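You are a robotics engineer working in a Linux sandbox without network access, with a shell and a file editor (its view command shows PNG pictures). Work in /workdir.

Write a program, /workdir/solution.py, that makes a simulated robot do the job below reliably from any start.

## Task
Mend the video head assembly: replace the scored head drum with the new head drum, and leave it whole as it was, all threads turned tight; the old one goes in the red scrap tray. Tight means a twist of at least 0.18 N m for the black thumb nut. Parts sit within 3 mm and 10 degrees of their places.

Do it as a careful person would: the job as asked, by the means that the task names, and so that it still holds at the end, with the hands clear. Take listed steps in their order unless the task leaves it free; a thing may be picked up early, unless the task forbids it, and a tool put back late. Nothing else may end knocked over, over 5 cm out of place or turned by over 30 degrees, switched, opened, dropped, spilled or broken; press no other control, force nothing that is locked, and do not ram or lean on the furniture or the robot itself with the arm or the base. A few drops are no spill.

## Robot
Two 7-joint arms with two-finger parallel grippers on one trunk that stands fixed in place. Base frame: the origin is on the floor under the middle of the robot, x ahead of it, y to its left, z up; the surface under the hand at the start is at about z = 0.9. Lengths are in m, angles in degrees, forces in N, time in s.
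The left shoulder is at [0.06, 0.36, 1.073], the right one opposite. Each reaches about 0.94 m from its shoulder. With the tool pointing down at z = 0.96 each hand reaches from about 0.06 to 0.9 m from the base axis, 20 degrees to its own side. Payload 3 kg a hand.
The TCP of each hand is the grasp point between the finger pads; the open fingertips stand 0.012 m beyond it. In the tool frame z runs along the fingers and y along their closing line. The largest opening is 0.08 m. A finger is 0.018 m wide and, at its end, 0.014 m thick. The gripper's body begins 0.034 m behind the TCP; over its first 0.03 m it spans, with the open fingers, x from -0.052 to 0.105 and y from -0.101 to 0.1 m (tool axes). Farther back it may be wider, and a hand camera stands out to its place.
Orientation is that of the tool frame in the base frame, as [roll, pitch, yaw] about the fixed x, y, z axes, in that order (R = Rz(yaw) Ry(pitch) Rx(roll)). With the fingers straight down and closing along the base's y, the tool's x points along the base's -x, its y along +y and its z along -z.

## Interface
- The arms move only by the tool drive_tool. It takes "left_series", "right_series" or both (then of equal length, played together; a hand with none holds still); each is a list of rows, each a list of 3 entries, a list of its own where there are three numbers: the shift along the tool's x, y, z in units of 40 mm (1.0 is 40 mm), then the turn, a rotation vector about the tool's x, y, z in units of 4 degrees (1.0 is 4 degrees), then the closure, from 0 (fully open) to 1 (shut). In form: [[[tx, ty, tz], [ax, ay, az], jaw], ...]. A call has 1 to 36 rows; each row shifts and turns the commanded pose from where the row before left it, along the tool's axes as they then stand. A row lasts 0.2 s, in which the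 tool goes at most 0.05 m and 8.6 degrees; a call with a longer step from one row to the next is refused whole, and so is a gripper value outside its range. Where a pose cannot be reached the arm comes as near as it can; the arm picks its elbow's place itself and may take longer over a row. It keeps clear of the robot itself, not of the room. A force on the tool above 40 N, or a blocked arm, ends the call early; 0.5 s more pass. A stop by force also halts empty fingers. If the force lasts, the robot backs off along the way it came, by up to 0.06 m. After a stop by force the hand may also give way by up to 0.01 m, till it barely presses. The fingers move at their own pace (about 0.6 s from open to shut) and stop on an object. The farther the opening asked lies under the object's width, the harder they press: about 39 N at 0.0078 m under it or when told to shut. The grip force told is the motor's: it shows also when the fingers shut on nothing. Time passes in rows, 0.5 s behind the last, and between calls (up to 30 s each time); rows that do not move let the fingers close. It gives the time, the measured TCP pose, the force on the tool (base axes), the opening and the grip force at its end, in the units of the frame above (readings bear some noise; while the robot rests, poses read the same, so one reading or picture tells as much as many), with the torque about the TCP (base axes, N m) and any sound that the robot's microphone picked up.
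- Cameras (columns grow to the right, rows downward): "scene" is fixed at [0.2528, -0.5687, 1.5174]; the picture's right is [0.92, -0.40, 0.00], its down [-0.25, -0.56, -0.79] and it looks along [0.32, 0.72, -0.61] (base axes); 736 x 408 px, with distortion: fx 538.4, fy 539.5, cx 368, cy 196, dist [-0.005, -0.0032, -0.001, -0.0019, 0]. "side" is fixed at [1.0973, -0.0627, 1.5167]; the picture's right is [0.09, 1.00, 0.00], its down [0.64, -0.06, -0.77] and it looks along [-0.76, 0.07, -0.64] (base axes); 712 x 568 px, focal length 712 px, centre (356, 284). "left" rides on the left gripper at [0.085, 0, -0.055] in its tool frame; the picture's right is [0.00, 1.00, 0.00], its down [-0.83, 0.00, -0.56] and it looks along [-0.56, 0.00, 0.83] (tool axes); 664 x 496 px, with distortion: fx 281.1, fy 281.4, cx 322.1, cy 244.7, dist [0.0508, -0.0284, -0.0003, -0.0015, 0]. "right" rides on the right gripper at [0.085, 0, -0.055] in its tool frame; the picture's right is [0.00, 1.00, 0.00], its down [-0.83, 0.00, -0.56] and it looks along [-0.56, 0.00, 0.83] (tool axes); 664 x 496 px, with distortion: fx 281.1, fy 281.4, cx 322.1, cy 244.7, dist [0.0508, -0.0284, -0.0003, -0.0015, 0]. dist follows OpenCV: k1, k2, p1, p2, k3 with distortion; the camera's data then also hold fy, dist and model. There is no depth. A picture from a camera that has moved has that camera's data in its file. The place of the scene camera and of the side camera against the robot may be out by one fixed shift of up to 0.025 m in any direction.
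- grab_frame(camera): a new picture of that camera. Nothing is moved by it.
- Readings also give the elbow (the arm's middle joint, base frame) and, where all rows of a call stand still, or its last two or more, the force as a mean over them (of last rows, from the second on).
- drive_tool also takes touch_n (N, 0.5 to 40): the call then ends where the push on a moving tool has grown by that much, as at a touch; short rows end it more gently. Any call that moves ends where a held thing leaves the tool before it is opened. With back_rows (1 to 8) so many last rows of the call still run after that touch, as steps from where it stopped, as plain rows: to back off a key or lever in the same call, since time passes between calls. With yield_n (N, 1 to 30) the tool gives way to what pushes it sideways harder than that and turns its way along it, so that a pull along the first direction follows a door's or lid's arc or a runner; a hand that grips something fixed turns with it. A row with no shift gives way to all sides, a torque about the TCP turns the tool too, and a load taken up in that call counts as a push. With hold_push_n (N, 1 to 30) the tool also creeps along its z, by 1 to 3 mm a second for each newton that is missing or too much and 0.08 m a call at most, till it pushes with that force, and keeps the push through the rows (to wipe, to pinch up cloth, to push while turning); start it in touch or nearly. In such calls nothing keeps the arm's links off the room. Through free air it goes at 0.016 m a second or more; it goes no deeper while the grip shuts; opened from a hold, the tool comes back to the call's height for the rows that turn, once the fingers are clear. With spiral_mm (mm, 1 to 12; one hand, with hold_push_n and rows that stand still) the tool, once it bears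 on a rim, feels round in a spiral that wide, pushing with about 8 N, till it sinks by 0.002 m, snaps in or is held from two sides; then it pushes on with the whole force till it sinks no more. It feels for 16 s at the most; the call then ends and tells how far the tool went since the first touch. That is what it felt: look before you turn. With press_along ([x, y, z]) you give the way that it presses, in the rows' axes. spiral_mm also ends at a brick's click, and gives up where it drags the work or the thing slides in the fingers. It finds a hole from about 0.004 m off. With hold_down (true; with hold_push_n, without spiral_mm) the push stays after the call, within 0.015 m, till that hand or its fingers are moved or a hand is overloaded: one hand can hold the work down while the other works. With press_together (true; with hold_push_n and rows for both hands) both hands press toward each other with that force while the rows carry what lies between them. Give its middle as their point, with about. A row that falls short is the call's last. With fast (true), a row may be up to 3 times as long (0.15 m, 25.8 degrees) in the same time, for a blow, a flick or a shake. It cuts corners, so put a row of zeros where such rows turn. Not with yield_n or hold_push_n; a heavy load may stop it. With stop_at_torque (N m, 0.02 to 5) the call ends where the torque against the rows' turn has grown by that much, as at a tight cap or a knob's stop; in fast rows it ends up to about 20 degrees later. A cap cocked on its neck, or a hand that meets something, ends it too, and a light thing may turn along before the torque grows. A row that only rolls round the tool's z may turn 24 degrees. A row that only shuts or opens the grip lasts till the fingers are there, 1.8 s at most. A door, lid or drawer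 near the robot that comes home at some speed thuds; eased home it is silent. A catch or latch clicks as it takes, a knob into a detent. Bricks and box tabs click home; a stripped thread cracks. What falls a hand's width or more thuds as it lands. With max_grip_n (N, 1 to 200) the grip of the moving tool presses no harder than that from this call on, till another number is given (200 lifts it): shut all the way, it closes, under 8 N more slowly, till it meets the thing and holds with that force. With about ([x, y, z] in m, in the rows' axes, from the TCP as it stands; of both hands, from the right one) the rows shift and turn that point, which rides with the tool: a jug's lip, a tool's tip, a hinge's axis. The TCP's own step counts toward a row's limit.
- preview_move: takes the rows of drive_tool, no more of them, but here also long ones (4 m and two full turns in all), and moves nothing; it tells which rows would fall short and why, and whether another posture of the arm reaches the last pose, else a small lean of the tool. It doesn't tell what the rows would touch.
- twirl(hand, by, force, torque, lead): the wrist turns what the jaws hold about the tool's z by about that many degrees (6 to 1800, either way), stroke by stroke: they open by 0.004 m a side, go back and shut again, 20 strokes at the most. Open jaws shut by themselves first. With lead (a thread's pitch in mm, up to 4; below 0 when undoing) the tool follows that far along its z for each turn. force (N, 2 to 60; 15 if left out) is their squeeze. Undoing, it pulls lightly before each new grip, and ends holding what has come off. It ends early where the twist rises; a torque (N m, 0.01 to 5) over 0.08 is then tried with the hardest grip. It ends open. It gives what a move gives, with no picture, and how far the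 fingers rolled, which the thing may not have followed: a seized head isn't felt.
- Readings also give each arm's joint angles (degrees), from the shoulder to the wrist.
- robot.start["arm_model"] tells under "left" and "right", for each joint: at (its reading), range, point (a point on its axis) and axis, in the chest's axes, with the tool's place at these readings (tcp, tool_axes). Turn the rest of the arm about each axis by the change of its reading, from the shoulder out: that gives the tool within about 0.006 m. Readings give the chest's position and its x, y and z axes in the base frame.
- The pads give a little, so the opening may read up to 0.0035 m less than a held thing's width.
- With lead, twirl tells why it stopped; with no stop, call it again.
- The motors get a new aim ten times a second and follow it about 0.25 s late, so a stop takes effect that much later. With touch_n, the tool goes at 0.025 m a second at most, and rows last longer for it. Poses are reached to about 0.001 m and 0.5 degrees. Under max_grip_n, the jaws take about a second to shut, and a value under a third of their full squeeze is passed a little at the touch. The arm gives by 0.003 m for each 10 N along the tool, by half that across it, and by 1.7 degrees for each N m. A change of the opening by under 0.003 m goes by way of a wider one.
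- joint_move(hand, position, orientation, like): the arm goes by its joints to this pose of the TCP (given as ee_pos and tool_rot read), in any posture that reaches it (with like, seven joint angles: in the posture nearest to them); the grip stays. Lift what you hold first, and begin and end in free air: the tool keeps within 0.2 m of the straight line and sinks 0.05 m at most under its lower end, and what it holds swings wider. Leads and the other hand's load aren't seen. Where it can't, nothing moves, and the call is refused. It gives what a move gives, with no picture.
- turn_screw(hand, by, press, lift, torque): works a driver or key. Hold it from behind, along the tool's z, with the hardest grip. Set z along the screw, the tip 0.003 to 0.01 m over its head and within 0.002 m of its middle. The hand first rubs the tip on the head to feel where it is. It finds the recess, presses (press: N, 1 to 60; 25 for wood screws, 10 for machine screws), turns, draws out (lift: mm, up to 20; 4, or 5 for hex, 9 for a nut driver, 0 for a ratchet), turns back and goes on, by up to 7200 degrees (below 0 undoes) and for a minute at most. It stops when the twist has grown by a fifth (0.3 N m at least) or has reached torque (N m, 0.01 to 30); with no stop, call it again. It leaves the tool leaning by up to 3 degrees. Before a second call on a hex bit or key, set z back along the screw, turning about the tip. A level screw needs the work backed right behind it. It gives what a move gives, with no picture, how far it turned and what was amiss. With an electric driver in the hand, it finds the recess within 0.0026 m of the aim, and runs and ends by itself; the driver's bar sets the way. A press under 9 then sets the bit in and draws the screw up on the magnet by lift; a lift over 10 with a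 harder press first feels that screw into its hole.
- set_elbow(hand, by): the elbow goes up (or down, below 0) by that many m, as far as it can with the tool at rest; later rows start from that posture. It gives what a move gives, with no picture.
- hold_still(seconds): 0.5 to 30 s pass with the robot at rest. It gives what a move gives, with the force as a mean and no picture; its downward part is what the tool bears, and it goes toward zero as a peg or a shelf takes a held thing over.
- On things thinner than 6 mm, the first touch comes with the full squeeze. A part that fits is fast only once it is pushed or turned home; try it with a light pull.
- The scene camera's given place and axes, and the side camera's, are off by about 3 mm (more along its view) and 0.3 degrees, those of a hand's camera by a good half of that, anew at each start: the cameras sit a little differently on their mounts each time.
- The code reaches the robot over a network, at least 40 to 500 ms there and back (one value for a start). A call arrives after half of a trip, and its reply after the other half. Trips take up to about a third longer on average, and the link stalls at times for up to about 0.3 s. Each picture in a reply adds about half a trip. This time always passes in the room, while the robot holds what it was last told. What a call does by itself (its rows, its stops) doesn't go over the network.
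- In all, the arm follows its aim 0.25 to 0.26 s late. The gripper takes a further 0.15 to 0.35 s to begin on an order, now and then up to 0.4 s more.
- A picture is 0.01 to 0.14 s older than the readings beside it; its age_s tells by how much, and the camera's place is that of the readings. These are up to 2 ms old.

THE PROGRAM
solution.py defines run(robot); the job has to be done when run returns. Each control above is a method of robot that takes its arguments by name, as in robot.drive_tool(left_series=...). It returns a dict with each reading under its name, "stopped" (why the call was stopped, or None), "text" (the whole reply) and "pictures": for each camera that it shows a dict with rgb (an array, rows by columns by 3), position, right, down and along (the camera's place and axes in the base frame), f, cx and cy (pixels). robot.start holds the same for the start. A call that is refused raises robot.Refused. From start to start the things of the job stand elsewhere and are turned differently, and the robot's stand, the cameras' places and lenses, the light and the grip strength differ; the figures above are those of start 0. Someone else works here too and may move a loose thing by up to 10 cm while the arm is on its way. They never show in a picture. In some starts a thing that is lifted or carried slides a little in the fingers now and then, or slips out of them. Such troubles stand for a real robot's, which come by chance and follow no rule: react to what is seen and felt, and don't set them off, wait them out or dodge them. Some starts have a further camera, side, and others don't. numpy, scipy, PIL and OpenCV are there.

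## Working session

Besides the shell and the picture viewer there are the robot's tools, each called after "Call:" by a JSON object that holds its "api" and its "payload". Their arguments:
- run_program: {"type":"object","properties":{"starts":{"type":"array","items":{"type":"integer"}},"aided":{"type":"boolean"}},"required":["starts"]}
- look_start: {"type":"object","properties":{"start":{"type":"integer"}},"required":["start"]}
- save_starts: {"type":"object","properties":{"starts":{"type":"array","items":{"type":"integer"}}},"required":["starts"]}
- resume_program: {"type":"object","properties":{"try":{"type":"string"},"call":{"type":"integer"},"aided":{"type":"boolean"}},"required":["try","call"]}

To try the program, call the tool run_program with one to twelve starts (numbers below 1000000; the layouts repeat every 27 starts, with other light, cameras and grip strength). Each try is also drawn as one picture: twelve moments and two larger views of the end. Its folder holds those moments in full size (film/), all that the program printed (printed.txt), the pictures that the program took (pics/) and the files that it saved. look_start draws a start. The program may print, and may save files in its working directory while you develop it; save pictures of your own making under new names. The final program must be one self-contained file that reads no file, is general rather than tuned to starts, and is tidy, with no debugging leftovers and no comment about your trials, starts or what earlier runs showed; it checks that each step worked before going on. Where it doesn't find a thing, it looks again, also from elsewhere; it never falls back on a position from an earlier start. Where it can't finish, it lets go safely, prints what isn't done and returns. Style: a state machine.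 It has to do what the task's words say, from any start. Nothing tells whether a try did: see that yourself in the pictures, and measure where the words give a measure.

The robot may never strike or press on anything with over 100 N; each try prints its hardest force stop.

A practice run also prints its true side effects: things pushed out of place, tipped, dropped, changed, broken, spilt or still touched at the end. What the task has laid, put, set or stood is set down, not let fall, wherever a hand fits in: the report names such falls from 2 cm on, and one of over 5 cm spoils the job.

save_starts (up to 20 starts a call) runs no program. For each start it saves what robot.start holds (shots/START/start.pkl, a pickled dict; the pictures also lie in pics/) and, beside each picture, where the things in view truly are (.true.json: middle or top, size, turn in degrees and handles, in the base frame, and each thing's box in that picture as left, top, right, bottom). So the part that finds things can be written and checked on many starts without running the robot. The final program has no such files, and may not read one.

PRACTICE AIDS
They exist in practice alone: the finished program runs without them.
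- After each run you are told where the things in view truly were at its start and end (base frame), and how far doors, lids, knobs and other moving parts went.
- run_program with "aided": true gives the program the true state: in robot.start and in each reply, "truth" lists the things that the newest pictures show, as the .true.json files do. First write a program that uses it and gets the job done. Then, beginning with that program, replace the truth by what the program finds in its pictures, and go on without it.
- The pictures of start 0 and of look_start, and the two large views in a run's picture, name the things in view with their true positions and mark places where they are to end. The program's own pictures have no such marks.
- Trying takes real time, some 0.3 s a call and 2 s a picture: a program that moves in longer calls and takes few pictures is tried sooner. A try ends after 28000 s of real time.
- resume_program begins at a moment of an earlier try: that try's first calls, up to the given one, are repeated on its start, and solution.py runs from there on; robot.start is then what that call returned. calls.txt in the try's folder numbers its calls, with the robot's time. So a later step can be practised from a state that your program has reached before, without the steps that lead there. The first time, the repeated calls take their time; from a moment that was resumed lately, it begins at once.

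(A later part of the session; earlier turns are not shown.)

```bash
cd /workdir && sed -n 430,850p src/e_job.py
```

```text
        return [self.look_at(point, turn, point[2]) for turn in (first, 0, -first)]

    def calibrate(self):
        """Finds how the camera sits on the hand, from views of the stand from three sides."""
        arm, stand = self.arm, self.stand
        views = self.look_around(np.r_[stand.pose.position[:2], OVERVIEW])
        self.locate(stand, views[1])
        match = fit(self.model(stand), stand.pose, views, calibrate=True)
        if match.share < CONVINCING:
            raise Setback("the views of the stand do not agree")
        arm.mount[:], arm.calibrated = match.mount, True
        self.put(stand, match.pose)

    # Planning

    def nearest_arm(self, point):
        return min(self.arms, key=lambda arm: span(point - arm.shoulder))

    def clearance(self, part):
        """How wide the fingers open to take or leave a part."""
        return part.width + 0.018

    def rank(self, arm, positions, yaws, tilts, points, crowding, hover):
        """The costs of tool poses: how crowded and how strained they are."""
        positions = np.broadcast_to(positions, (len(yaws), 3))
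        cost = np.maximum(arm.strain(positions, yaws, tilts),
                          arm.strain(positions + hover * UP, yaws, tilts))
        for stance in self.shunned:
            cost += 5 * ((span(positions - stance.position) < 0.02) & (stance.arm is arm)
                         & (np.hypot(yaws - stance.yaw, tilts - stance.tilt) < 20))
        able = np.flatnonzero(np.isfinite(cost))
        for first in range(0, len(able), 1000):
            some = able[first:first + 1000]
            cost[some] += crowding(arm.body(points, positions[some], yaws[some], tilts[some]))
        return cost

    def upright_grasps(self, part):
        """Positions, yaws, tilts and costs of the tool for taking a part that stands upright."""
        turns = np.arange(-360, 361, 180 if part is self.brush else 10)
        upright = part is self.nut and "stand" in (part.place, self.goal)
        yaws, tilts = grid(part.pose.yaw + turns, TILTS[:1] if upright else TILTS)
        positions = np.tile(part.pose.position + GRASP * UP, (len(yaws), 1))
        return positions, yaws, tilts, np.abs(tilts) * (0.2 if part.place == "stand" else 0.1)

    def righting_grasps(self, part):
        """The same for a part that lies askew: the more a tilt of the hand rights it, the better."""
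        yaws, tilts, asides, lifts = grid(range(-360, 361, 6), range(-55, 31, 5),
                                          (0, -0.0045, 0.0045), np.arange(0, 0.013, 0.002))
        middle, tools = part.pose.to_base(part.middle), tool_rotation(yaws, tilts)
        positions = middle + lifts[:, None] * UP + asides[:, None] * np.cross(tools[..., 1], UP)
        closing = np.abs(tools[..., 1] @ part.pose.rotation)
        skew = np.sqrt(np.abs(1 - closing.max(axis=1) ** 2)) if part.period else closing[:, 2]
        gripped = np.einsum("ni,nij->nj", middle - positions, tools)
        tips = positions[:, 2] + (FINGER @ tools[:, 2].T).min(axis=0)
        able = ((skew < skew.min() + 0.1) & (np.abs(gripped[:, 0]) < 0.0088)
                & (tips > self.level_at(middle) + 0.001))
        positions, yaws, tilts, tools = positions[able], yaws[able], tilts[able], tools[able]
        x, y, z = np.moveaxis((part.pose.to_base(part.hull) - positions[:, None]) @ tools, 2, 0)
        in_the_way = (np.abs(x) < 0.0105) & (np.abs(y) > part.width / 2 + 0.004) & (z < 0.0135)
        up = part.pose.rotation[:, 2] @ tools
        highest = (up @ tool_rotation(0, np.arange(-55, 31, 5))[:, 2].T).max(axis=1)
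        lean = np.degrees(np.arccos(np.clip(highest, -1, 1)))
        cost = (0.05 * np.maximum(lean, 15) + 0.005 * np.abs(tilts) + 5 * skew[able]
                + 60 * np.linalg.norm(gripped[able], axis=1)
                + 10 * np.any(in_the_way | (z < -0.031), axis=1))
        return positions, yaws, tilts, cost

    def grasps(self, part):
        """The ways to take a part where it is, the cheapest first."""
        crowding = crowding_of(self.room.heights(self.standing(part)))
        *poses, own = self.righting_grasps(part) if part.askew else self.upright_grasps(part)
        hover = SPINDLE_TOP - part.seat[2] + 0.005 if part.place == "stand" else HOVER
        stances = []
        for arm in self.arms:
            cost = own + self.rank(arm, *poses, hand_points(self.clearance(part)), crowding, hover)
            cost += 0.002 * np.abs(poses[1] - arm.yaw) if arm is self.arm else 1.0
            stances += [Stance(arm, *pose) for pose in zip(*poses, cost) if np.isfinite(pose[-1])]
        return sorted(stances, key=lambda stance: stance.cost)

    def grasp_for(self, part):
        """The best grasp, counting in whether the part gets to its goal with it."""
        stances = self.grasps(part)
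        if not stances:
            raise Unfinished(f"the {part.name} is out of reach")
        if self.goal == "bench" or part.askew:
            return stances[0]
        best, least = stances[0], stances[0].cost + RELAY + self.ease_of_goal(part)
        crowding = self.crowding_at_goal(part)
        for stance in stances:
            if stance.cost > least:
                break
            end = self.delivery(part, stance.arm, part.pose.relative(stance.pose), crowding)
            if end and stance.cost + end.cost < least:
                best, least = stance, stance.cost + end.cost
        return best

    def ease_of_goal(self, part):
        """The least cost at which any hand could deliver a part that it holds well."""
        crowding = self.crowding_at_goal(part)
        holds = [Pose.upright([0, 0, 0]).relative(Pose(GRASP * UP, tool_rotation(yaw, tilt)))
                 for yaw in (0, 180) for tilt in TILTS[:1 if part is self.nut else 7]]
        ends = [self.delivery(part, arm, hold, crowding) for arm in self.arms for hold in holds]
        if not any(ends):
            raise Unfinished(f"the {self.goal} is out of reach")
        return min(end.cost for end in ends if end)

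    def crowding_at_goal(self, part):
        return crowding_of(self.room.heights(self.standing(part, self.tray)))

    def stances_for(self, hold, foot, headings):
        """Positions, yaws and tilts of the tool that stand a held part upright at a point."""
        up = hold.rotation[:, 2]
        tilt = np.degrees(np.arctan2(-up[0], -up[2]))
        ahead = heading(tool_rotation(0, tilt) @ hold.rotation[:, 0])
        yaws = np.asarray(headings, float) - ahead
        tilts = np.full(len(yaws), tilt)
        return foot - tool_rotation(yaws, tilts) @ hold.position, yaws, tilts

    def delivery(self, part, arm, hold, crowding=None):
        """The best stance that brings a part held in this way to its goal, or None."""
        if self.goal == "tray":
            foot, hover = self.tray.pose.position + TRAY_FLOOR * UP, HOVER
            level = heading(tool_rotation(0) @ hold.rotation[:, 0])
            headings = self.tray.pose.yaw + level + np.arange(-495, 496, 90)
        else:
            foot, hover = self.seat(part).position, SPINDLE_TOP - part.seat[2] + 0.005
            step = 360 if part in (self.new, self.brush) else 10
            headings = self.stand.pose.yaw + np.arange(-360, 361, step)
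        positions, yaws, tilts = self.stances_for(hold, foot, headings)
        cost = self.rank(arm, positions, yaws, tilts, hand_points(self.clearance(part)),
                         crowding or self.crowding_at_goal(part), hover)
        cost += np.abs(tilts) * (0.5 if self.goal == "stand" and part is not self.brush else 0.1)
        if part is self.flywheel:
            cost += 0.5 * (np.abs(wrap(headings - self.stand.pose.yaw)) > 1)
        if part is self.nut and (abs(tilts[0]) > 3 or span(hold.position) > 0.002):
            return None
        order = cost + 0.002 * np.abs(yaws - arm.yaw)
        best = order.argmin()
        if cost[best] > (np.inf if self.goal == "tray" else 8) or not np.isfinite(cost[best]):
            return None
        return Stance(arm, positions[best], yaws[best], tilts[best], cost[best])

    def landing(self):
        """Where the bench is, in the tool's frame, when the held part is set down as nearly
        upright as the hand allows."""
        arm = self.arm
        tools = tool_rotation(0, np.arange(-65, 36))
        ups = tools[:, 2].T
        leans = np.degrees(np.arccos(np.clip(arm.hold.rotation[:, 2] @ ups, -1, 1)))
        load, hand = ((points @ ups).min(axis=0) for points in (arm.load(), hand_points(0)))
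        best = np.argmin(leans + 1000 * np.maximum(load - hand, 0))
        tool = Pose(np.zeros(3), tools[best])
        middle = tool.carrying(arm.hold).to_base(arm.part.middle)
        return Pose.upright([*middle[:2], min(load[best], hand[best])]).relative(tool)

    def parking(self):
        """The stance that sets the held part down at the best free spot."""
        arm, part = self.arm, self.arm.part
        heights = self.room.heights(self.standing())
        spots = self.room.ground[::4, ::4].reshape(-1, 3)
        space = [Room.at(cv2.distanceTransform(np.uint8(heights <= level), cv2.DIST_L2, 5), spots)
                 * Room.CELL for level in (0, 0.04)]
        target = self.tray if self.goal == "tray" else self.stand
        taker = self.nearest_arm(target.pose.position)
        far = np.maximum(span(spots - taker.shoulder), span(spots - arm.shoulder))
        cost = (30 * np.maximum(0.07 + part.width / 2 - space[0], 0)
                + 15 * np.maximum(0.12 - space[1], 0) + 60 * np.maximum(far - 0.75, 0)
                + 20 * np.maximum(self.room.edge + 0.08 - spots[:, 0], 0)
                + 3 * span(spots - target.pose.position))
        cost[(space[0] < part.width / 2 + 0.01) | (spots[:, 0] < self.room.edge + 0.04)] = np.inf
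        crowding = crowding_of(heights)
        points = np.vstack([hand_points(self.clearance(part)), arm.load()])
        landing, headings = self.landing(), arm.yaw + np.arange(-360, 361, 15)
        stances = []
        for k in np.argsort(cost)[:80]:
            positions, yaws, tilts = self.stances_for(landing, spots[k] + 0.001 * UP, headings)
            total = (cost[k] + self.rank(arm, positions, yaws, tilts, points, crowding, HOVER)
                     + 0.004 * np.abs(yaws - arm.yaw))
            best = total.argmin()
            stances.append(Stance(arm, positions[best], yaws[best], tilts[best], total[best]))
        best = min(stances, key=lambda stance: stance.cost)
        if not np.isfinite(best.cost):
            raise Unfinished(f"there is no room for the {part.name}")
        return best

    # Moving

    def use(self, arm):
        """Makes an arm the working one, with the other out of its way."""
        for other in self.arms:
            if other is not arm:
                self.rest(other)
        self.arm, arm.resting = arm, False
        return arm

    def rest(self, arm):
        if not arm.resting:
            arm.rise(BENCH + 0.17, step=0.03)
            arm.move(np.array([0.42, 0.48 * arm.side, 1.09]), 0, 0)
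            arm.resting = True

    def route(self, arm, corners, end, roof):
        """Tool poses (x, y, z, yaw, tilt) by way of corners, as low over everything as is safe."""
        start = np.r_[arm.position, arm.yaw, arm.tilt]
        corners = np.array([start[:2], *corners, end[:2]])
        gone = np.cumsum(np.r_[0, span(np.diff(corners, axis=0)) + 1e-6])
        count = int(max(gone[-1] / 0.016, span(end[3:] - start[3:]) / ROW_TURN)) + 2
        way = np.linspace(start, end, count)
        for axis in (0, 1):
            way[:, axis] = np.interp(np.linspace(0, gone[-1], count), gone, corners[:, axis])
        points = np.vstack([hand_points(arm.opening), arm.load()])
        points = arm.body(points, way[:, :3], way[:, 3], way[:, 4])
        needed = way[:, 2] + np.max(BENCH + Room.at(roof, points) - points[..., 2], axis=1)
        needed = np.maximum(needed, BENCH + GRASP + HOVER)
        needed[[0, -1]] = np.maximum(needed[[0, -1]], way[[0, -1], 2])
        needed = np.maximum(needed, np.maximum(np.r_[needed[1:], 0], np.r_[0, needed[:-1]]))
        way[:, 2] = np.minimum(np.maximum.accumulate(needed),
                               np.maximum.accumulate(needed[::-1])[::-1])
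        way[:, 2] = np.maximum(way[:, 2], min(start[2], end[2]))
        return way

    def exposure(self, arm, way, roof):
        """A cost for carrying a part far, high up, over other things or by the bench's edge."""
        risk = (way[:, 2] - BENCH - 0.045 + 0.02 * (Room.at(roof, way) > 0)
                + 0.05 * (way[:, 0] < self.room.edge + 0.08)
                + (arm.stretch(way[:, :3], way[:, 3], way[:, 4]) > REACH))
        return span(np.diff(way, axis=0)) @ risk[1:]

    def travel(self, stance, hover=0.0):
        """Goes to a point over a stance; with a part, around what is tall rather than over it."""
        arm = stance.arm
        end = np.r_[stance.position + hover * UP, stance.yaw, stance.tilt]
        margins = (0.02, 0.012) if arm.part else (0.028, 0.018)
        roof = Room.widened(self.room.heights(self.standing()), *margins)
        detours = [[self.stand.pose.to_base(turned(angle)[:, 0] * radius)[:2]]
                   for radius in (0.09, 0.13) for angle in range(0, 360, 30) if arm.part]
        way = min((self.route(arm, corners, end, roof) for corners in [[]] + detours),
                  key=lambda way: self.exposure(arm, way, roof))
        arm.rise(way[0, 2], step=0.03)
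        poses = [(arm.within_reach(pose[:3], *pose[3:]), *pose[3:]) for pose in way[1:]]
        if arm.drive(arm.rows(poses)):
            raise Setback(f"the {arm.name} hand met something on its way")
        goal = arm.within_reach(end[:3], stance.yaw, stance.tilt)
        if np.linalg.norm(arm.position - goal) > 0.004:
            arm.move(goal, stance.yaw, stance.tilt, step=0.02)

    # Handling

    def seize(self, part, landmark):
        """Closes the fingers on a part, guided by fresh views of the landmark."""
        stance = self.grasp_for(part)
        arm = self.use(stance.arm)
        if not arm.calibrated:
            arm.open(WIDE)
            self.calibrate()
            return self.seize(part, landmark)
        arm.open(self.clearance(part))
        self.travel(stance, max(HOVER, BENCH + 0.135 - stance.position[2])
                    if landmark is self.stand else HOVER)
        if part.askew:
            part.place = "lost"
            self.approach(stance)
        else:
            stance = self.approach_by_sight(stance, part, landmark)
        arm.settle(stance.position, stance.yaw, stance.tilt)
        arm.shut()
        if abs(arm.opening - part.width + 0.001) > 0.004:
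            arm.open(self.clearance(part))
            arm.rise(stance.position[2] + HOVER)
            part.place = "lost"
            raise Setback(f"the fingers did not close on the {part.name}")
        self.note_hold(part)
        return arm

    def note_hold(self, part):
        arm = self.arm
        arm.part, arm.hold, part.place = part, part.pose.relative(arm.pose), "hand"
        arm.hold.position[1] -= arm.hold.to_base(part.middle)[1]
        self.misfits = 0

    def approach_by_sight(self, stance, part, landmark):
        """Comes down to a part; gives the stance as the views on the way have corrected it."""
        before = part.pose
        self.locate(landmark, self.look())
        turn = wrap(part.pose.yaw - before.yaw) if part in (self.brush, self.new) else 0
        if abs(turn) > 12:
            raise Setback(f"the {part.name} has turned")
        stance = replace(stance, position=part.pose.position + GRASP * UP, yaw=stance.yaw + turn)
        self.approach(stance)
        if landmark is part and self.setbacks % 4 < 3:
            try:
                self.locate(part, self.look())
            except Setback:
                stance.arm.rise(stance.position[2] + HOVER)
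                raise
        return replace(stance, position=part.pose.position + GRASP * UP)

    def approach(self, stance):
        """Comes straight down to a stance, ready to stop at a touch."""
        arm = stance.arm
        above = np.r_[stance.position[:2], min(arm.position[2], stance.position[2] + 0.035)]
        arm.move(arm.within_reach(above, stance.yaw, stance.tilt), stance.yaw, stance.tilt, step=0.015)
        if arm.move(stance.position, stance.yaw, stance.tilt, step=0.005, touch_n=5):
            self.shunned.append(stance)
            arm.rise(stance.position[2] + HOVER)
            raise Setback(f"the {arm.name} hand met something on its way down")

    def draw_up(self, height):
        """Lifts the held part slowly to a height, and lets go if it is held fast."""
        if self.arm.rise(height, step=0.004, touch_n=15):
            self.let_go("lost" if self.part.askew else "stand")
            raise Setback(f"the {self.part.name} does not come off")

    def set_down(self, stance, place):
        """Lowers the held part until it bears on the bench or in the tray, and lets go."""
        arm, part = self.arm, self.arm.part
        arm.settle(np.r_[stance.position[:2], arm.position[2]], stance.yaw, stance.tilt, 0.002)
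        touched = arm.move(stance.position + 0.008 * UP, step=0.005, touch_n=4)
        touched = touched or arm.move(stance.position - 0.009 * UP, step=0.002, touch_n=3)
        early = arm.position[2] - stance.position[2] > 0.006 + 0.002 * len(self.shunned)
        if early or not touched:
            self.shunned.append(stance)
            if place == "bench":
                self.room.block(stance.position)
            arm.rise(stance.position[2] + HOVER)
            raise Setback(f"the {part.name} does not come to rest there")
        foot = part.pose.position
        part.pose = Pose.upright([*foot[:2], self.level_at(foot)], part.pose.yaw)
        self.let_go(place)

    def let_go(self, place):
        arm, part = self.arm, self.arm.part or self.part
        arm.open(part.width + 0.012)
        part.place = place
        if place == "stand":
            part.pose = self.seat(part)
        if part.askew:
            arm.move(arm.pose.to_base([0, 0, -0.025]), step=0.005)
        arm.rise(BENCH + 0.135 if place == "stand" else arm.position[2] + HOVER, step=0.012)

    def thread_on(self, stance, entry):
        """Lowers the held part over its spindle or post, feeling for the hole if need be."""
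        arm, part = self.arm, self.part

        def gap():
            return arm.position[2] - stance.position[2]

        arm.settle(stance.position + (entry + 0.004) * UP, stance.yaw, stance.tilt)
        arm.move(stance.position + (entry - 0.006) * UP, step=0.002, touch_n=3)
        if gap() > entry - 0.003:
            arm.press(8 if part is self.brush else 5, spiral_mm=min(4 + 2 * self.setbacks, 8))
        if gap() > entry - 0.003:
            raise Setback(f"the {part.name} does not find its hole")
        arm.sink(12 if part is self.brush else 6)
        for turn in (8, -8, 16, -16, 24, -24) if part is self.new else ():
            if gap() > 0.003:
                rows = arm.rows([(arm.position, arm.yaw + (stance.yaw + turn - arm.yaw) * k / 8,
                                  arm.tilt) for k in range(1, 9)])
                arm.press(4, rows, stop_at_torque=0.1)
        if abs(gap() - NUT_RISE * (part is self.nut)) > 0.003:
            raise Setback(f"the {part.name} does not go down to its seat")

    def twirl(self, by, **options):
        arm = self.arm
        arm.part = None
        stopped = arm.call("twirl", hand=arm.name, by=float(by), lead=float(np.sign(by) * PITCH),
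                           force=HARD_GRIP, **options)
        arm.jaw = 1 - arm.opening / WIDE
        return stopped or ""

    def unscrew(self):
        """Turns the nut until it is off its thread and in the fingers."""
        arm, nut = self.arm, self.nut
        hold, nut.place = arm.hold, "stand"
        for _ in range(4):
            if "come off" in self.twirl(-1080):
                arm.shut()
                arm.hold = Pose(hold.position * UP, hold.rotation)
                arm.part, nut.place = nut, "hand"
                return
        self.let_go("stand")
        raise Setback("the thumb nut does not come off its thread")

    def screw_on(self, stance):
        """Turns the nut down; tells whether it ends at its seat and tight."""
        arm = self.arm
        self.nut.place = "stand"
        for _ in range(5):
            height = arm.position[2]
            stopped = self.twirl(1080, torque=0.2)
            if (stopped or arm.position[2] > height - 0.0015) and self.tighten(stance):
                return arm.position[2] - stance.position[2] < 0.004
        return False

    def tighten(self, stance):
        """Turns the nut on in small steps; tells whether it bears the twist at a standstill."""
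        arm = self.arm
        place = arm.position
        arm.open(self.nut.width + 0.014)
        arm.move(place, stance.yaw + 30, 0)
        arm.settle(place, stance.yaw + 30, 0)
        arm.shut(HARD_GRIP)
        for _ in range(30):
            arm.drive([[[0, 0, 0], [0, 0, 0.5], 1.0]] + arm.still(2))
            twist = arm.reading("ft_torque")[2]
            if twist > TIGHT:
                print(f"The thumb nut bears {twist:.2f} N m.")
                return True
        return False


def run(robot):
    Repair(robot).run()
```

```bash
cd /workdir && cat src/b_sight.py
```

```text
# ---------------------------------------------------------------------------------- sight

# Brightness and two colour differences; colour counts for more, as shadows change it less.
OPPONENT = np.array([[0.28, 0.28, 0.28], [1.2, -1.2, 0.0], [0.5, 0.5, -1.0]], np.float32)


def opponent(rgb):
    return 150 * np.log1p(np.asarray(rgb, np.float32) / 40) @ OPPONENT.T


class View:
    """A picture of a hand camera, balanced on the wood of the bench."""

    def __init__(self, picture, mount, opening, screen=None):
        self.picture = picture
        self.mount = mount          # shift and turn of the camera, shared by a hand's views
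        self.screen = screen        # (shapes, pose, margin) of a thing that is in the way
        rgb = cv2.GaussianBlur(picture["rgb"].astype(np.float32), (0, 0), 0.7)
        rows, columns = np.indices(rgb.shape[:2])
        gap = picture["f"] * (opening / 2 - 0.005) / 0.105
        self.clear = (rows < 316) | ((np.abs(columns - picture["cx"]) < gap) & (rows < 462))
        self.rgb = rgb * self.balance(rgb[self.clear & self.like_wood(rgb, 0.1, 0.14)])
        self.colours = opponent(self.rgb)

    @staticmethod
    def balance(beige):
        """Gains that give the wood its usual colour. The floor is beige too, but paler."""
        if len(beige) < 3000:
            return 1
        paleness = beige[:, 2] / beige[:, 0]
        counts, bounds = np.histogram(paleness, np.arange(0.36, 0.68, 0.01))
        counts = np.convolve(counts, np.ones(5), "same")
        first = bounds[np.argmax(counts > min(0.4 * counts.max(), 15000))]
        wood = beige[(paleness > first - 0.02) & (paleness < first + 0.07)]
        return np.float32(WOOD) / np.median(wood, axis=0)

    @staticmethod
    def like_wood(rgb, green, blue):
        red = np.maximum(rgb[..., 0], 1)
        return ((red > 45) & (np.abs(rgb[..., 1] / red - WOOD[1] / WOOD[0]) < green)
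                & (np.abs(rgb[..., 2] / red - WOOD[2] / WOOD[0]) < blue))

    def hued(self, colour, tolerance):
        return span(self.colours[..., 1:] - opponent(colour)[1:]) < tolerance

    def camera(self, mount=None):
        mount = self.mount if mount is None else mount
        axes = np.column_stack([self.picture[key] for key in ("right", "down", "along")])
        return Pose(self.picture["position"] + axes @ mount[:3],
                    axes @ Rotation.from_rotvec(mount[3:]).as_matrix())

    def project(self, points, mount=None):
        """The pixels of points in the base frame; far outside for those out of sight."""
        picture = self.picture
        local = self.camera(mount).to_own(points)
        depth = np.maximum(local[..., 2], 1e-3)
        x, y = local[..., 0] / depth, local[..., 1] / depth
        k1, k2, p1, p2, k3 = picture.get("dist", np.zeros(5))
        square = np.minimum(x * x + y * y, 2.4)
        gain = 1 + square * (k1 + square * (k2 + square * k3))
        u = x * gain + 2 * p1 * x * y + p2 * (square + 2 * x * x)
        v = y * gain + 2 * p2 * x * y + p1 * (square + 2 * y * y)
        pixels = np.stack([picture["f"] * u + picture["cx"],
                           picture.get("fy", picture["f"]) * v + picture["cy"]], axis=-1)
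        return np.where((square < 2.4)[..., None], pixels, -1e3)

    @staticmethod
    def sample(image, pixels):
        return cv2.remap(image, pixels.astype(np.float32), None, cv2.INTER_LINEAR)

    def shows(self, points, mask=None):
        """Which points fall into the picture, clear of the hand and inside the mask."""
        flat = points.reshape(-1, 3)
        mask = self.clear if mask is None else mask & self.clear
        u, v = np.round(self.project(flat)).astype(int).T
        seen = (u > 2) & (v > 2) & (u < mask.shape[1] - 3) & (v < mask.shape[0] - 3)
        seen[seen] = mask[v[seen], u[seen]]
        if self.screen:
            shapes, pose, margin = self.screen
            seen &= ~hidden(shapes, pose.to_own(self.camera().position), pose.to_own(flat), -margin)
        return seen.reshape(points.shape[:-1])


def hidden(shapes, eye, points, inset=0.0008):
    behind = np.zeros(len(points), bool)
    for shape in shapes:
        if shape.high > shape.low:
            behind |= shape.hides(eye, points, inset)
    return behind


def silhouette(shape, eye):
    """Points on the outline of a shape as an eye sees it, and the outline's direction there."""
    rim, out = shape.outline()
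    bevel = min(0.0005, (shape.high - shape.low) / 2)
    facing = np.sum((eye[:2] - rim) * out, axis=1) > 0
    onward = np.c_[-out[:, 1], out[:, 0], np.zeros(len(out))]
    points, along = [], []
    for z, open_face, sign in ((shape.high - bevel, eye[2] > shape.high, 1),
                               (shape.low + bevel, eye[2] < shape.low, -1)):
        edge = facing != open_face
        points.append(np.c_[rim[edge], np.full(edge.sum(), z)])
        along.append(onward[edge] * (sign if open_face else -sign))
    for k in np.flatnonzero(facing != np.roll(facing, 1)) if shape.sharp else ():
        corner = rim[k] if len(shape.size) == 1 else (
            shape.at + (out[k] + out[k - 1]) * (np.array(shape.size) - bevel / 2))
        points.append([[*corner, z] for z in np.arange(shape.low + 0.002, shape.high - 0.001, 0.001)])
        along.append(np.tile(-UP if facing[k] else UP, (len(points[-1]), 1)))
    return np.vstack(points), np.vstack(along)


def visible_edges(shapes, pose, view):
    """The outline points that a view shows (in the thing's frame), the outline's direction
    there and the change of colour that is expected across it."""
    eye = pose.to_own(view.camera().position)
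    parts = [np.zeros((0, 9))]
    for shape in shapes:
        turned_away = shape.low == shape.high and (eye[2] > shape.high) != (shape.high > 0)
        if shape.around and not turned_away:
            points, along = silhouette(shape, eye)
            change = opponent(shape.colour) - opponent(shape.around)
            change *= 0 if shape.shiny else 1 / np.linalg.norm(change)
            alike = [other for other in shapes if other is not shape and other.colour == shape.colour
                     and shape.high > shape.low]
            plain = ~hidden(alike, eye, 2 * points - eye) & ~hidden(shapes, eye, points)
            parts.append(np.c_[points, along, np.tile(change, (len(points), 1))][plain])
    edges = np.vstack(parts)
    edges = edges[view.shows(pose.to_base(edges[:, :3]))]
    return edges[:, :3], edges[:, 3:6], edges[:, 6:]


def trace_edges(shapes, pose, view, reach, mount=None):
    """Looks across each outline for the expected change of colour, within reach pixels."""
    points, along, change = visible_edges(shapes, pose, view)
    if not len(points):
        return points, np.zeros((0, 2)), np.zeros((0, 2)), np.zeros(0, bool)
    pixels = view.project(pose.to_base(points), mount)
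    tangent = view.project(pose.to_base(points + 1e-4 * along), mount) - pixels
    normal = np.c_[-tangent[:, 1], tangent[:, 0]] / np.maximum(span(tangent), 1e-9)[:, None]
    steps = np.arange(-reach - 1.5, reach + 1.6, 0.5)
    profile = view.sample(view.colours, pixels[:, None] + steps[None, :, None] * normal[:, None])
    jump = profile[:, :-4] - profile[:, 4:]
    size = np.linalg.norm(jump, axis=2)
    strength = np.where(change.any(axis=1)[:, None], np.einsum("nkc,nc->nk", jump, change), size)
    inner = strength[:, 1:-1]
    peak = ((inner >= strength[:, :-2]) & (inner > strength[:, 2:]) & (inner > 9)
            & (inner > 0.5 * size[:, 1:-1]))
    offsets = steps[3:-3]
    best = np.argmax(peak * np.sqrt(np.abs(inner)) * (1 - 0.5 * (offsets / reach) ** 2), axis=1)
    before, top, after = (strength[np.arange(len(best)), best + k] for k in range(3))
    shift = offsets[best] + 0.25 * (after - before) / np.maximum(2 * top - before - after, 1e-6)
    return points, normal, pixels + shift[:, None] * normal, peak.any(axis=1)


# How far a fit may be expected to go: shifts in m, then turns in radians.
FLAT = np.array([0.02, 0.02, 0, 0, 0, 0.3])
RAISED = np.array([0.02, 0.02, 0.01, 0, 0, 0.3])
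FREE = np.array([0.02, 0.02, 0.01, 0.1, 0.1, 0.3])
LOOSE = np.array([0.02, 0.02, 0.02, 0.4, 0.4, 0.4])
CONVINCING = 0.5            # the share of its outline by which a thing counts as found
PLAIN = 0.72                # the share that leaves no doubt
MOUNT = np.array([0.002, 0.002, 0.003, 0.003, 0.003, 0.003])


@dataclass
class Match:
    pose: Pose
    mount: np.ndarray
    found: int                  # outline points that lie on an edge in the pictures
    shown: int                  # outline points that the pictures should show

    @property
    def share(self):
        return self.found / max(self.shown, 40)

    @property
    def support(self):
        return self.found - 0.4 * self.shown


def glance(shapes, pose, views):
    """How well a model lies on the pictures as it is."""
    found = np.concatenate([trace_edges(shapes, pose, view, 4)[3] for view in views])
    return Match(pose, views[0].mount, found.sum(), len(found))


def fit(shapes, pose, views, freedom=FLAT, calibrate=False, reaches=(12, 8, 5, 3, 2, 2)):
    """Moves a model, and the camera's mount if asked, until the outlines fit the pictures."""
    spread = np.r_[freedom, MOUNT * calibrate]
    free = np.flatnonzero(spread)
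    start = views[0].mount.copy()
    values = np.r_[np.zeros(6), start * calibrate]

    def posed(v):
        return Pose(pose.position + v[:3], Rotation.from_rotvec(v[3:6]).as_matrix() @ pose.rotation)

    def misses(v):
        model, mount = posed(v), v[6:] if calibrate else None
        return np.concatenate([
            np.sum((view.project(model.to_base(points), mount) - pixels) * normal, axis=1)
            for view, (points, normal, pixels, _) in zip(views, traces)])

    for reach in reaches:
        mount = values[6:] if calibrate else None
        traces = [trace_edges(shapes, posed(values), view, reach, mount) for view in views]
        found = np.concatenate([trace[3] for trace in traces])
        if found.sum() < 20:
            return Match(pose, start, 0, len(found))
        error, step = misses(values), np.zeros(len(free))
        slopes = np.column_stack([misses(values + 1e-3 * spread * np.eye(12)[k]) - error
                                  for k in free]) / 1e-3
        for _ in range(6):
            weight = 0.25 * found / (1 + ((error + slopes @ step) / (0.4 * reach)) ** 2) ** 2
            step = -np.linalg.solve(slopes.T * weight @ slopes + np.eye(len(free)),
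                                    slopes.T * weight @ error + values[free] / spread[free])
        values[free] += step * spread[free]
    return Match(posed(values), values[6:] if calibrate else start,
                 np.sum(found & (np.abs(misses(values)) < 1.5)), len(found))


def plane(xs, ys, z):
    x, y = np.meshgrid(xs, ys, indexing="ij")
    return np.dstack([x, y, np.full_like(x, z)])


def likely_poses(thing, view, foot, centre, radius):
    """Poses at which the thing, drawn from above, resembles a view laid flat on its face."""
    shapes = [shape for shape in thing.shapes if shape.colour and shape.high]
    size = max(span(shape.outline()[0]).max() for shape in shapes) + 0.008
    cell = np.clip(size / 22, 0.0015, 0.004)
    ticks = np.arange(-int(size / cell), int(size / cell) + 1) * cell
    around = np.arange(-radius - size, radius + size, cell)
    ground = plane(centre[0] + around, centre[1] + around, foot + thing.face)
    seen = view.shows(ground)
    rows, columns = (np.flatnonzero(seen.any(axis=axis)) for axis in (1, 0))
    if min(len(rows), len(columns)) < 3:
        return []
    crop = tuple(slice(max(index[0] - len(ticks), 0), index[-1] + len(ticks))
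                 for index in (rows, columns))
    ground, seen = ground[crop], seen[crop]
    flat = np.where(seen[..., None], view.sample(view.colours, view.project(ground)), opponent(WOOD))
    yaws = np.arange(0, thing.period, 10) if thing.period else [0]
    scores = []
    for yaw in yaws:
        points = plane(ticks, ticks, 0) @ turned(yaw)
        drawing = np.tile(opponent(WOOD), (len(ticks), len(ticks), 1))
        for shape in shapes:
            drawing[shape.beyond(points) <= 0] = opponent(shape.colour)
        scores.append(cv2.matchTemplate(flat, drawing, cv2.TM_CCOEFF_NORMED))
    scores = np.array(scores)
    middles = ground[len(ticks) // 2:, len(ticks) // 2:][:scores.shape[1], :scores.shape[2]]
    scores *= seen[len(ticks) // 2:, len(ticks) // 2:][:scores.shape[1], :scores.shape[2]]
    poses = []
    while len(poses) < 5 and scores.max() > 0.35:
        k, i, j = np.unravel_index(scores.argmax(), scores.shape)
        poses.append(Pose.upright([*middles[i, j, :2], foot], yaws[k]))
        alike = np.abs(wrap(np.array(yaws) - yaws[k], thing.period or 360)) < 60
        scores[alike] *= span(middles - middles[i, j]) > 0.6 * size
    return poses


def search(thing, shapes, views, foot, centre, radius, allowed):
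    """The pose of a thing that the views bear out best, or None."""
    tried, best, most = [], None, 0
    for view in views:
        for guess in likely_poses(thing, view, foot, centre, radius):
            if not allowed(guess) or any(
                    span(guess.position - other.position) < 0.008
                    and abs(wrap(guess.yaw - other.yaw, thing.period or 1)) < 8 for other in tried):
                continue
            first = fit(shapes, guess, [view])
            if first.share < CONVINCING:
                continue
            tried.append(first.pose)
            matches = [fit(shapes, first.pose, [other], reaches=(8, 4, 2)) for other in views]
            support = sum(max(match.support, -0.1 * match.shown) for match in matches)
            if support > most and (not thing.seat or has_colour(thing, first.pose, view)):
                best, most = max(matches, key=lambda match: match.found).pose, support
    return best


def likeness(view, colour):
    """How nearly each pixel has a colour, whatever the light; how dark it is if none is given."""
    if colour is None:
        return -view.colours[..., 0] / 100
    offset = (view.colours - opponent(colour)) * np.float32([0.3, 1, 1])
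    scale = 22 + 0.2 * np.linalg.norm(opponent(colour)[1:])
    return np.exp(-np.sum(offset ** 2, axis=2) / scale ** 2)


def patches(views, spots, colour, radius):
    """Those of the spots at which the views agree best on a round patch of this colour."""
    total, seen_by = np.zeros((2, len(spots)))
    circle = np.array([turned(angle)[0, :2] for angle in range(0, 360, 45)])
    for view in views:
        seen = view.shows(spots)
        size = radius * view.picture["f"] / view.camera().to_own(spots[seen])[:, 2, None, None]
        like = cv2.GaussianBlur(likeness(view, colour), (0, 0), 1.0)
        pixels, last = view.project(spots[seen])[:, None], np.array(like.shape[::-1]) - 1
        rings = (np.clip(np.round(pixels + k * size * circle), 0, last) for k in (0.45, 1.6))
        inner, outer = (like.T[tuple(ring.astype(int).T)] for ring in rings)
        contrast = inner.mean(axis=0) - np.sort(outer, axis=0)[4:].mean(axis=0)
        total[seen] += np.sqrt(np.maximum(contrast, 0))
        seen_by += seen
    scores = total / np.maximum(seen_by, 2.5)
    for _ in range(5):
        best = spots[scores.argmax()]
        yield best
        scores[np.linalg.norm(spots - best, axis=1) < max(1.4 * radius, 0.012)] = 0


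def search_fallen(part, views, spots, allowed):
    """The match, in any turn and at any of the spots, that the views bear out best, or None."""
    chance = np.random.default_rng(0)
    twins = Rotation.create_group("O" if part.period else "D1").as_matrix()
    rolls = Rotation.from_euler("x", np.c_[0:181:90 if part.period else 30], degrees=True)
    turns = [turned(yaw) @ roll for roll in rolls.as_matrix()
             for yaw in range(0, 360, 20 if part.period else 30 if abs(roll[2, 2]) < 0.99 else 360)]

    def ranked(matches, count):
        matches = [match for match in matches if allowed(match.pose)]
        return sorted(matches, key=lambda match: -match.support)[:count]

    def fitted(poses, count):
        glances = [glance(part.shapes, pose, views) for pose in poses]
        glances.sort(key=lambda match: -match.support)
        return [fit(part.shapes, match.pose, views, LOOSE, reaches=(12, 7, 4, 2))
                for match in glances[:count]]

    def shaken(pose):
        turn = Rotation.from_rotvec(chance.normal(0, 0.25, 3)).as_matrix()
        pose = pose.turned_about(part.middle, turn)
        return Pose(pose.position + chance.normal(0, [0.004, 0.004, 0.007]), pose.rotation)

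    matches = []
    for height, colour, radius in part.signs:
        for spot in patches(views, spots, colour, radius):
            poses = [Pose(spot - height * turn[:, 2], turn) for turn in turns
                     if turn[2, 2] * (height - part.middle[2]) > -1e-3]
            matches += ranked(fitted(poses, 4), 1)
    for count in (4, 3, 2, 1):
        matches = ranked(matches, count)
        for k, match in enumerate(matches):
            others = fitted([match.pose.turned_about(part.middle, twin) for twin in twins], 3)
            if match.share < PLAIN:
                others += fitted([shaken(match.pose) for _ in range(40)], 5)
            matches[k], = ranked([match] + others, 1)
    return matches[0] if matches and matches[0].share > CONVINCING else None


def has_colour(thing, pose, view):
    """Whether the top of a part at this pose shows about its own hue."""
    shape = next(shape for shape in thing.shapes if shape.around and shape.high)
    rim = shape.outline()[0]
    points = pose.to_base(np.c_[shape.at + 0.8 * (rim - shape.at), np.full(len(rim), shape.high)])
    points = points[view.shows(points)]
    if not len(points):
        return False
    colour = np.median(view.sample(view.rgb, view.project(points)[None])[0], axis=0)
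    hues = [opponent(rgb)[1:] for rgb in (colour, shape.colour)]
    return np.linalg.norm(hues[0] - hues[1]) < 33 + 0.3 * np.linalg.norm(hues[1])


def hole_turn(pose, views):
    """Turns a drum's pose so that its x axis points at the hole for the pin, if that shows."""
    angles = np.arange(360)
    way = np.c_[np.cos(np.radians(angles)), np.sin(np.radians(angles)), np.zeros(360)]
    points = pose.to_base((PIN + np.linspace(-0.002, 0.002, 5))[:, None, None] * way + 0.016 * UP)
    odd = np.zeros(360)
    for view in views:
        if view.shows(points).all():
            ring = view.sample(view.colours, view.project(points)).mean(axis=0)
            beside = (np.roll(ring, 22, axis=0), np.roll(ring, -22, axis=0))
            odd += np.min([np.linalg.norm(ring - other, axis=1) for other in beside], axis=0)
    near = np.abs(wrap(angles[:, None] - angles))
    odd_near = (near <= 10) @ odd / 21
    peak = odd_near.argmax()
    if odd_near[peak] < max(8, 1.6 * odd_near[near[peak] > 45].max()):
        return None
    weight = np.clip(odd - 0.3 * odd_near[peak], 0, 0.5 * odd_near[peak]) * (near[peak] <= 20)
    angle = peak + np.average(wrap(angles - peak), weights=weight)
    return Pose(pose.position, pose.rotation @ turned(angle))
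```

```bash
cd /workdir && cat dev/debug.py dev/x_drop2.py build.sh rec.py lg.py an.py; cat dev/t28.py
```

```text
# DEBUG
import pickle as _pk, time as _tm, traceback as _tb
np.set_printoptions(precision=1,suppress=True,linewidth=200)
_L=open('log.txt','w'); _S=dict(n=0,job=None)
_N={'stand':'video head stand','scrap tray':'red scrap tray','new drum':'new head drum','scored drum':'scored head drum','flywheel':'brass flywheel disc','thumb nut':'black thumb nut','brush arm':'orange brush arm'}
def _log(*a):
    print(*a,file=_L,flush=True)
class _Spy:
    def __init__(s,r): s.r=r; s.start=r.start; s.Refused=r.Refused; s.truth=None
    def __getattr__(s,name):
        def f(**kw):
            r=getattr(s.r,name)(**kw); _S['n']+=1
            if name=='grab_frame':
                s.truth=r.get('truth'); j=_S['job']; h=kw['camera']; p=dict(r['pictures'][h]); p['rgb']=cv2.imencode('.png',p['rgb'])[1]
                a=[a for a in j.arms if a.name==h][0]
                _pk.dump((p,{k:v for k,v in a.readings.items() if k not in('pictures','truth','arm_model')},s.truth,a.mount.copy(),{t.name:(t.place,t.pose and (t.pose.position,t.pose.rotation)) for t in j.things}),open(f"k_{_S['n']:03d}{h[0]}.pkl",'wb'))
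                _log(f"  {_S['n']} look {h}")
                return r
            h='left' if 'left_series' in kw or kw.get('hand')=='left' else 'right'
            if name=='hold_still': h=_S['job'].arm.name
            extra=[l[:200] for l in r['text'].split('\n') if l and not l.startswith(('left_','right_','time_s','chest','left joints allow','right joints allow','stops so far','truth'))]
            o={k:(len(v) if 'series' in k else v) for k,v in kw.items() if k!='hand'}
            _log(f"  {_S['n']} t={r.get('time_s')} {name[:5]} {' '.join(f'{k[:5]}={v}' for k,v in o.items())} p={r[h+'_ee_pos']} r={r[h+'_tool_rot']} F={r[h+'_wrist_force']} w={r[h+'_gripper_width']}",' | '.join(extra))
            return r
        return f
def _diff(j,t,pose=None):
    pose=pose or t.pose
    for x in j.robot.truth or []:
        if x['name']==_N[t.name] and 'centre' in x and 'tilt' in x:
            c={'stand':[-0.003,0,0.046],'brush arm':[0.0235,0,0.01],'scrap tray':[0,0,0.012],'thumb nut':[0,0,0.007]}.get(t.name,[0,0,t.height/2])
            return f"err={(pose.to_base(c)-x['centre'])*1000} yaw={wrap(pose.yaw-x['yaw'],t.period or 360):.1f} lean={pose.lean:.1f}/{x['tilt']}"
    return 'no truth'
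def _wrap(name,after=None):
    f=getattr(Repair,name)
    def g(s,*a,**k):
        t0=_tm.process_time()
        if not after: _log(f"== {name} {s.part.name if s.steps and s.part else ''}")
        try: r=f(s,*a,**k)
        except Exception as e:
            _log(f"  !! {name}: {type(e).__name__} {e}")
            if not isinstance(e,(Setback,Unfinished)): _log(_tb.format_exc())
            raise
        if after:
            try: after(s,r,*a)
            except Exception as e: _log(f"  (hook {name} failed: {e})")
        return r
    setattr(Repair,name,g)
for _n in 'survey find take_off pick_up park regrasp scrap install confirm inspect give_up'.split(): _wrap(_n)
_fit=fit
def fit(*a,**k):
    m=_fit(*a,**k); _S['m']=m; return m
_wrap('locate',lambda s,r,t,v:_log(f"  LOC {t.name} {_S['m'].share:.2f}/{_S['m'].shown} {_diff(s,t)}"))
_wrap('calibrate',lambda s,r:_log(f"  CAL {_S['m'].share:.2f} {s.arm.mount[:3]*1000} {_diff(s,s.stand)} edge={s.room.edge:.3f}"))
_wrap('has_slid',lambda s,r,v:_log(f"  HOLD {r} {s.arm.part.name} believed {_diff(s,s.arm.part)} last {_S['m'].share:.2f}/{_S['m'].shown} {_diff(s,s.arm.part,_S['m'].pose)}"))
_wrap('trace',lambda s,r,t,*a:_log(f"  TRACE {r} {t.name} {t.place} askew={t.askew} {_diff(s,t)} at={s.stand.pose.to_own(t.pose.to_base(t.middle))*1000}"))
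_sf=search_fallen
def search_fallen(p,*a):
    m=_sf(p,*a); _log('  FALLEN',m and f"{m.share:.2f}/{m.shown} {_diff(_S['job'],p,m.pose)}"); return m
_wrap('sits_on_stand',lambda s,r,t,v,*a:a or _log(f"  SITS {t.name} {r} {_S['m'].share:.2f}/{_S['m'].shown} {_diff(s,t,_S['m'].pose)}"))
_st=lambda tag:(lambda s,r,*a:_log(f"  {tag} {r.arm.name} {r.position*1000} yaw={r.yaw:.0f} tilt={r.tilt:.0f} cost={r.cost:.2f}"))
_wrap('grasp_for',_st('GRASP')); _wrap('parking',_st('SPOT')); _wrap('aim',_st('GOAL'))
def run(robot):
    j=_S['job']=Repair(_Spy(robot)); j.run(); _log('cpu',_tm.process_time())

# practice only: the fingers are opened on the way, to exercise the recovery
_travel=Repair.travel; _I=dict(n={},rng=None)
def _dropping(j,stance,hover=0.0):
    arm=stance.arm; part=arm.part
    if _I['rng'] is None: _I['rng']=np.random.default_rng(int(abs(j.robot.start['left_ee_pos'][0])*1e6)+1)
    rng=_I['rng']
    if not part or part.askew or _I['n'].get(part.name,0)>=1 or sum(_I['n'].values())>=4 or rng.random()>(0.7 if part is not j.flywheel and part is not j.old else 0.3): return _travel(j,stance,hover)
    drive=arm.drive
    def cut(rows,**o):
        p=arm.position.copy(); R=arm.pose.rotation; ps=[]
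        for r in rows:
            p=p+R@np.array(r[0])*0.04; R=R@Rotation.from_rotvec(np.array(r[1])*4,degrees=True).as_matrix(); ps.append(p)
        ps=np.array(ps); d=span(ps-j.stand.pose.position); ok=np.flatnonzero((d>0.025)&(d<0.11))
        if not len(ok) or not arm.part or span(ps[-1]-ps[0])<0.04: return drive(rows,**o)
        k=max(rng.choice(ok)-2,0); jaw=1-(part.width+0.02)/0.08
        out=[[r[0],r[1],jaw if i>=k else 1.0] for i,r in enumerate(rows[:k+5])]
        arm.part=None; arm.jaw=jaw; drive(out,**o); _I['n'][part.name]=1
        part.pose=arm.pose.carrying(arm.hold); part.place='lost'
        raise Setback(f'INJECTED drop of the {part.name}')
    arm.drive=cut
    try: return _travel(j,stance,hover)
    finally: del arm.drive
Repair.travel=_dropping
cd /workdir; cat src/a_things.py src/b_sight.py src/c_room.py src/d_arm.py src/e_job.py > final.py
if [ "$1" = final ]; then cp final.py solution.py; else cat final.py dev/debug.py $2 > solution.py; fi
import sys,re,glob
# recovery lines: rec.py RUN_start [from to]
d=glob.glob(f'runs/{sys.argv[1]}')[0]; lo,hi=(int(sys.argv[2]),int(sys.argv[3])) if len(sys.argv)>2 else (0,9999); n=0; show=False
for l in open(d+'/log.txt'):
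    l=l.rstrip(); m=re.match(r'  (\d+) ',l)
    if m: n=int(m[1]); continue
    if l.startswith('  !!'): show=True
    if l.startswith('== ') and 'confirm' in l: show=False
    if show and lo<=n<=hi and re.match(r'  (TRACE|GRASP|SPOT|!!)',l) and '!! locate' not in l:
        l=re.sub(r'\s+',' ',l).replace('lay askew and needs another look','askew').replace('Setback the ','').replace('brush arm','brush').replace('thumb nut','nut').replace('True ','')
        if 'askew' in l and '!!' in l: continue
        print(n,l[:150])
import sys,re
# compact log: lg.py RUN [from to] ; without a range only the summary lines
import glob
d=glob.glob(f'runs/{sys.argv[1]}')[0] if '_' in sys.argv[1] else sorted(glob.glob(f'runs/{sys.argv[1]}_*'))[0]
lo,hi=(int(sys.argv[2]),int(sys.argv[3])) if len(sys.argv)>2 else (0,-1)
n=0;t=0
for l in open(d+'/log.txt'):
    l=l.rstrip(); m=re.match(r'  (\d+) ',l)
    if m:
        n=int(m[1]); mt=re.search(r't=([\d.]+)',l); t=mt[1] if mt else t
        if lo<=n<=hi: print(l.replace(', ',',')[:260])
    elif hi<0 or lo<=n<=hi: print(l[:200]+(f'   [{n} t={t}]' if l.startswith('==') else ''))
import sys,re,glob
# anomalies only: an.py RUN
for d in sorted(glob.glob(f'runs/{sys.argv[1]}*'),key=lambda s:int(s.split('start')[1])):
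    print('#',d[5:]); n=0
    for l in open(d+'/log.txt'):
        l=l.rstrip(); m=re.match(r'  (\d+) ',l)
        if m:
            n=int(m[1])
            if re.search('heard: (?!pop|snap)|blocked|force above',l): print('   ',n,re.sub(r' r=\[.*?\]','',l)[len(m[0]):170])
            continue
        if 'hook' in l or l.startswith('  !! locate'): continue
        bad=l.startswith('  !!') or 'Traceback' in l or 'HOLD True' in l or ('SITS' in l and 'False' in l)
        e=re.search(r'err=\[(.*?)\]',l)
        if e and max(abs(float(x)) for x in e[1].split())>(2.9 if 'stand' in l or 'tray' in l else 2.4): bad=True
        s=re.search(r' (\d\.\d\d)/\d+',l)
        if s and float(s[1])<0.55: bad=True
        t=re.search(r'lean=([\d.]+)/(\d+)',l)
        if t and abs(float(t[1])-float(t[2]))>3: bad=True
        if bad: print(f'{n:4d}',l[:160])
# offline: trace + grasp plan + landing on the drop dataset
exec(open('dev/ob.py').read())
from multiprocessing import Pool
cv2.setNumThreads(1)
class Fake: Refused=KeyError
def setpose(a,g):
    a.readings.update({a.name+'_ee_pos':g.position,a.name+'_tool_rot':Rotation.from_matrix(g.pose.rotation).as_euler('xyz',degrees=True),a.name+'_joint angles':[0]*6+[a.side*(g.yaw-a.bearing(g.position))]})
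def job_of(c):
    vs,x,T=views_of(c); f=Fake(); f.start=vs[0].r; j=Repair(f)
    for k in T:
        t=getattr(j,k); t.place,t.pose=T[k].place,T[k].pose
        if k!=c['key'] and t.seat and t.place!='stand':
            p=next(filter(None,(truepose(v,k) for v in vs)),None)
            if p and p.tilt<5: t.pose=p; t.place='bench'
    for n in kall(c['run']):
        if n<=c['ns'][-1]: j.room.carve(kload(c['run'],n)) if n<25 or n>c['ns'][0]-20 else None
    for t in (j.stand,j.tray): j.room.forget(t)
    j.room.find_edge(j.stand.pose.position)
    j.arm=[a for a in j.arms if a.name==vs[0].hand][0]
    p=getattr(j,c['key']); p.place='lost'; j.steps=[(p,'bench')]
    it=iter([vs[:3],vs]); j.look_around=lambda c:next(it)
    return j,p,vs,x
def one(c):
    j,p,vs,x=job_of(c)
    if not x: return ''
    out=f"{c['run'][-2:]} {c['key']:8s} {x['tilt']:3d} z={c['at'][2]:3.0f}"
    if not j.trace(p,vs[0].tool.position,[]): return out+' NONE'
    e=np.linalg.norm(p.pose.to_base(CEN[c['key']])-x['centre'])*1000
    out+=f" e={e:.1f} lean={p.pose.lean:3.0f} {p.place} askew={int(p.askew)}"
    if p.askew:
        t0=time.time(); g=j.grasp_for(p); a=j.arm=g.arm; setpose(a,g); j.note_hold(p)
        off=(g.position-p.pose.to_base(p.middle))*1000
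        s=j.parking(); q=s.pose.carrying(a.hold)
        out+=f" | {a.name[0]} yaw={g.yaw-a.bearing(g.position):.0f} tilt={g.tilt} off={off} c={g.cost:.1f} -> yaw={s.yaw-a.bearing(s.position):.0f} tilt={s.tilt:.0f} c={s.cost:.1f} lean={q.lean:.0f} drop={(q.to_base(p.hull)[:,2].min()-BENCH)*1000:.0f} t={time.time()-t0:.0f}"
    return out
if __name__=='__main__':
    cs=sorted([c for c in odd_cases() if c['odd'] and (len(sys.argv)<2 or c['key'] in sys.argv[1:])],key=lambda c:c['key'])
    with Pool(2) as p:
        for o in p.imap(one,cs): print(o,flush=True)
```

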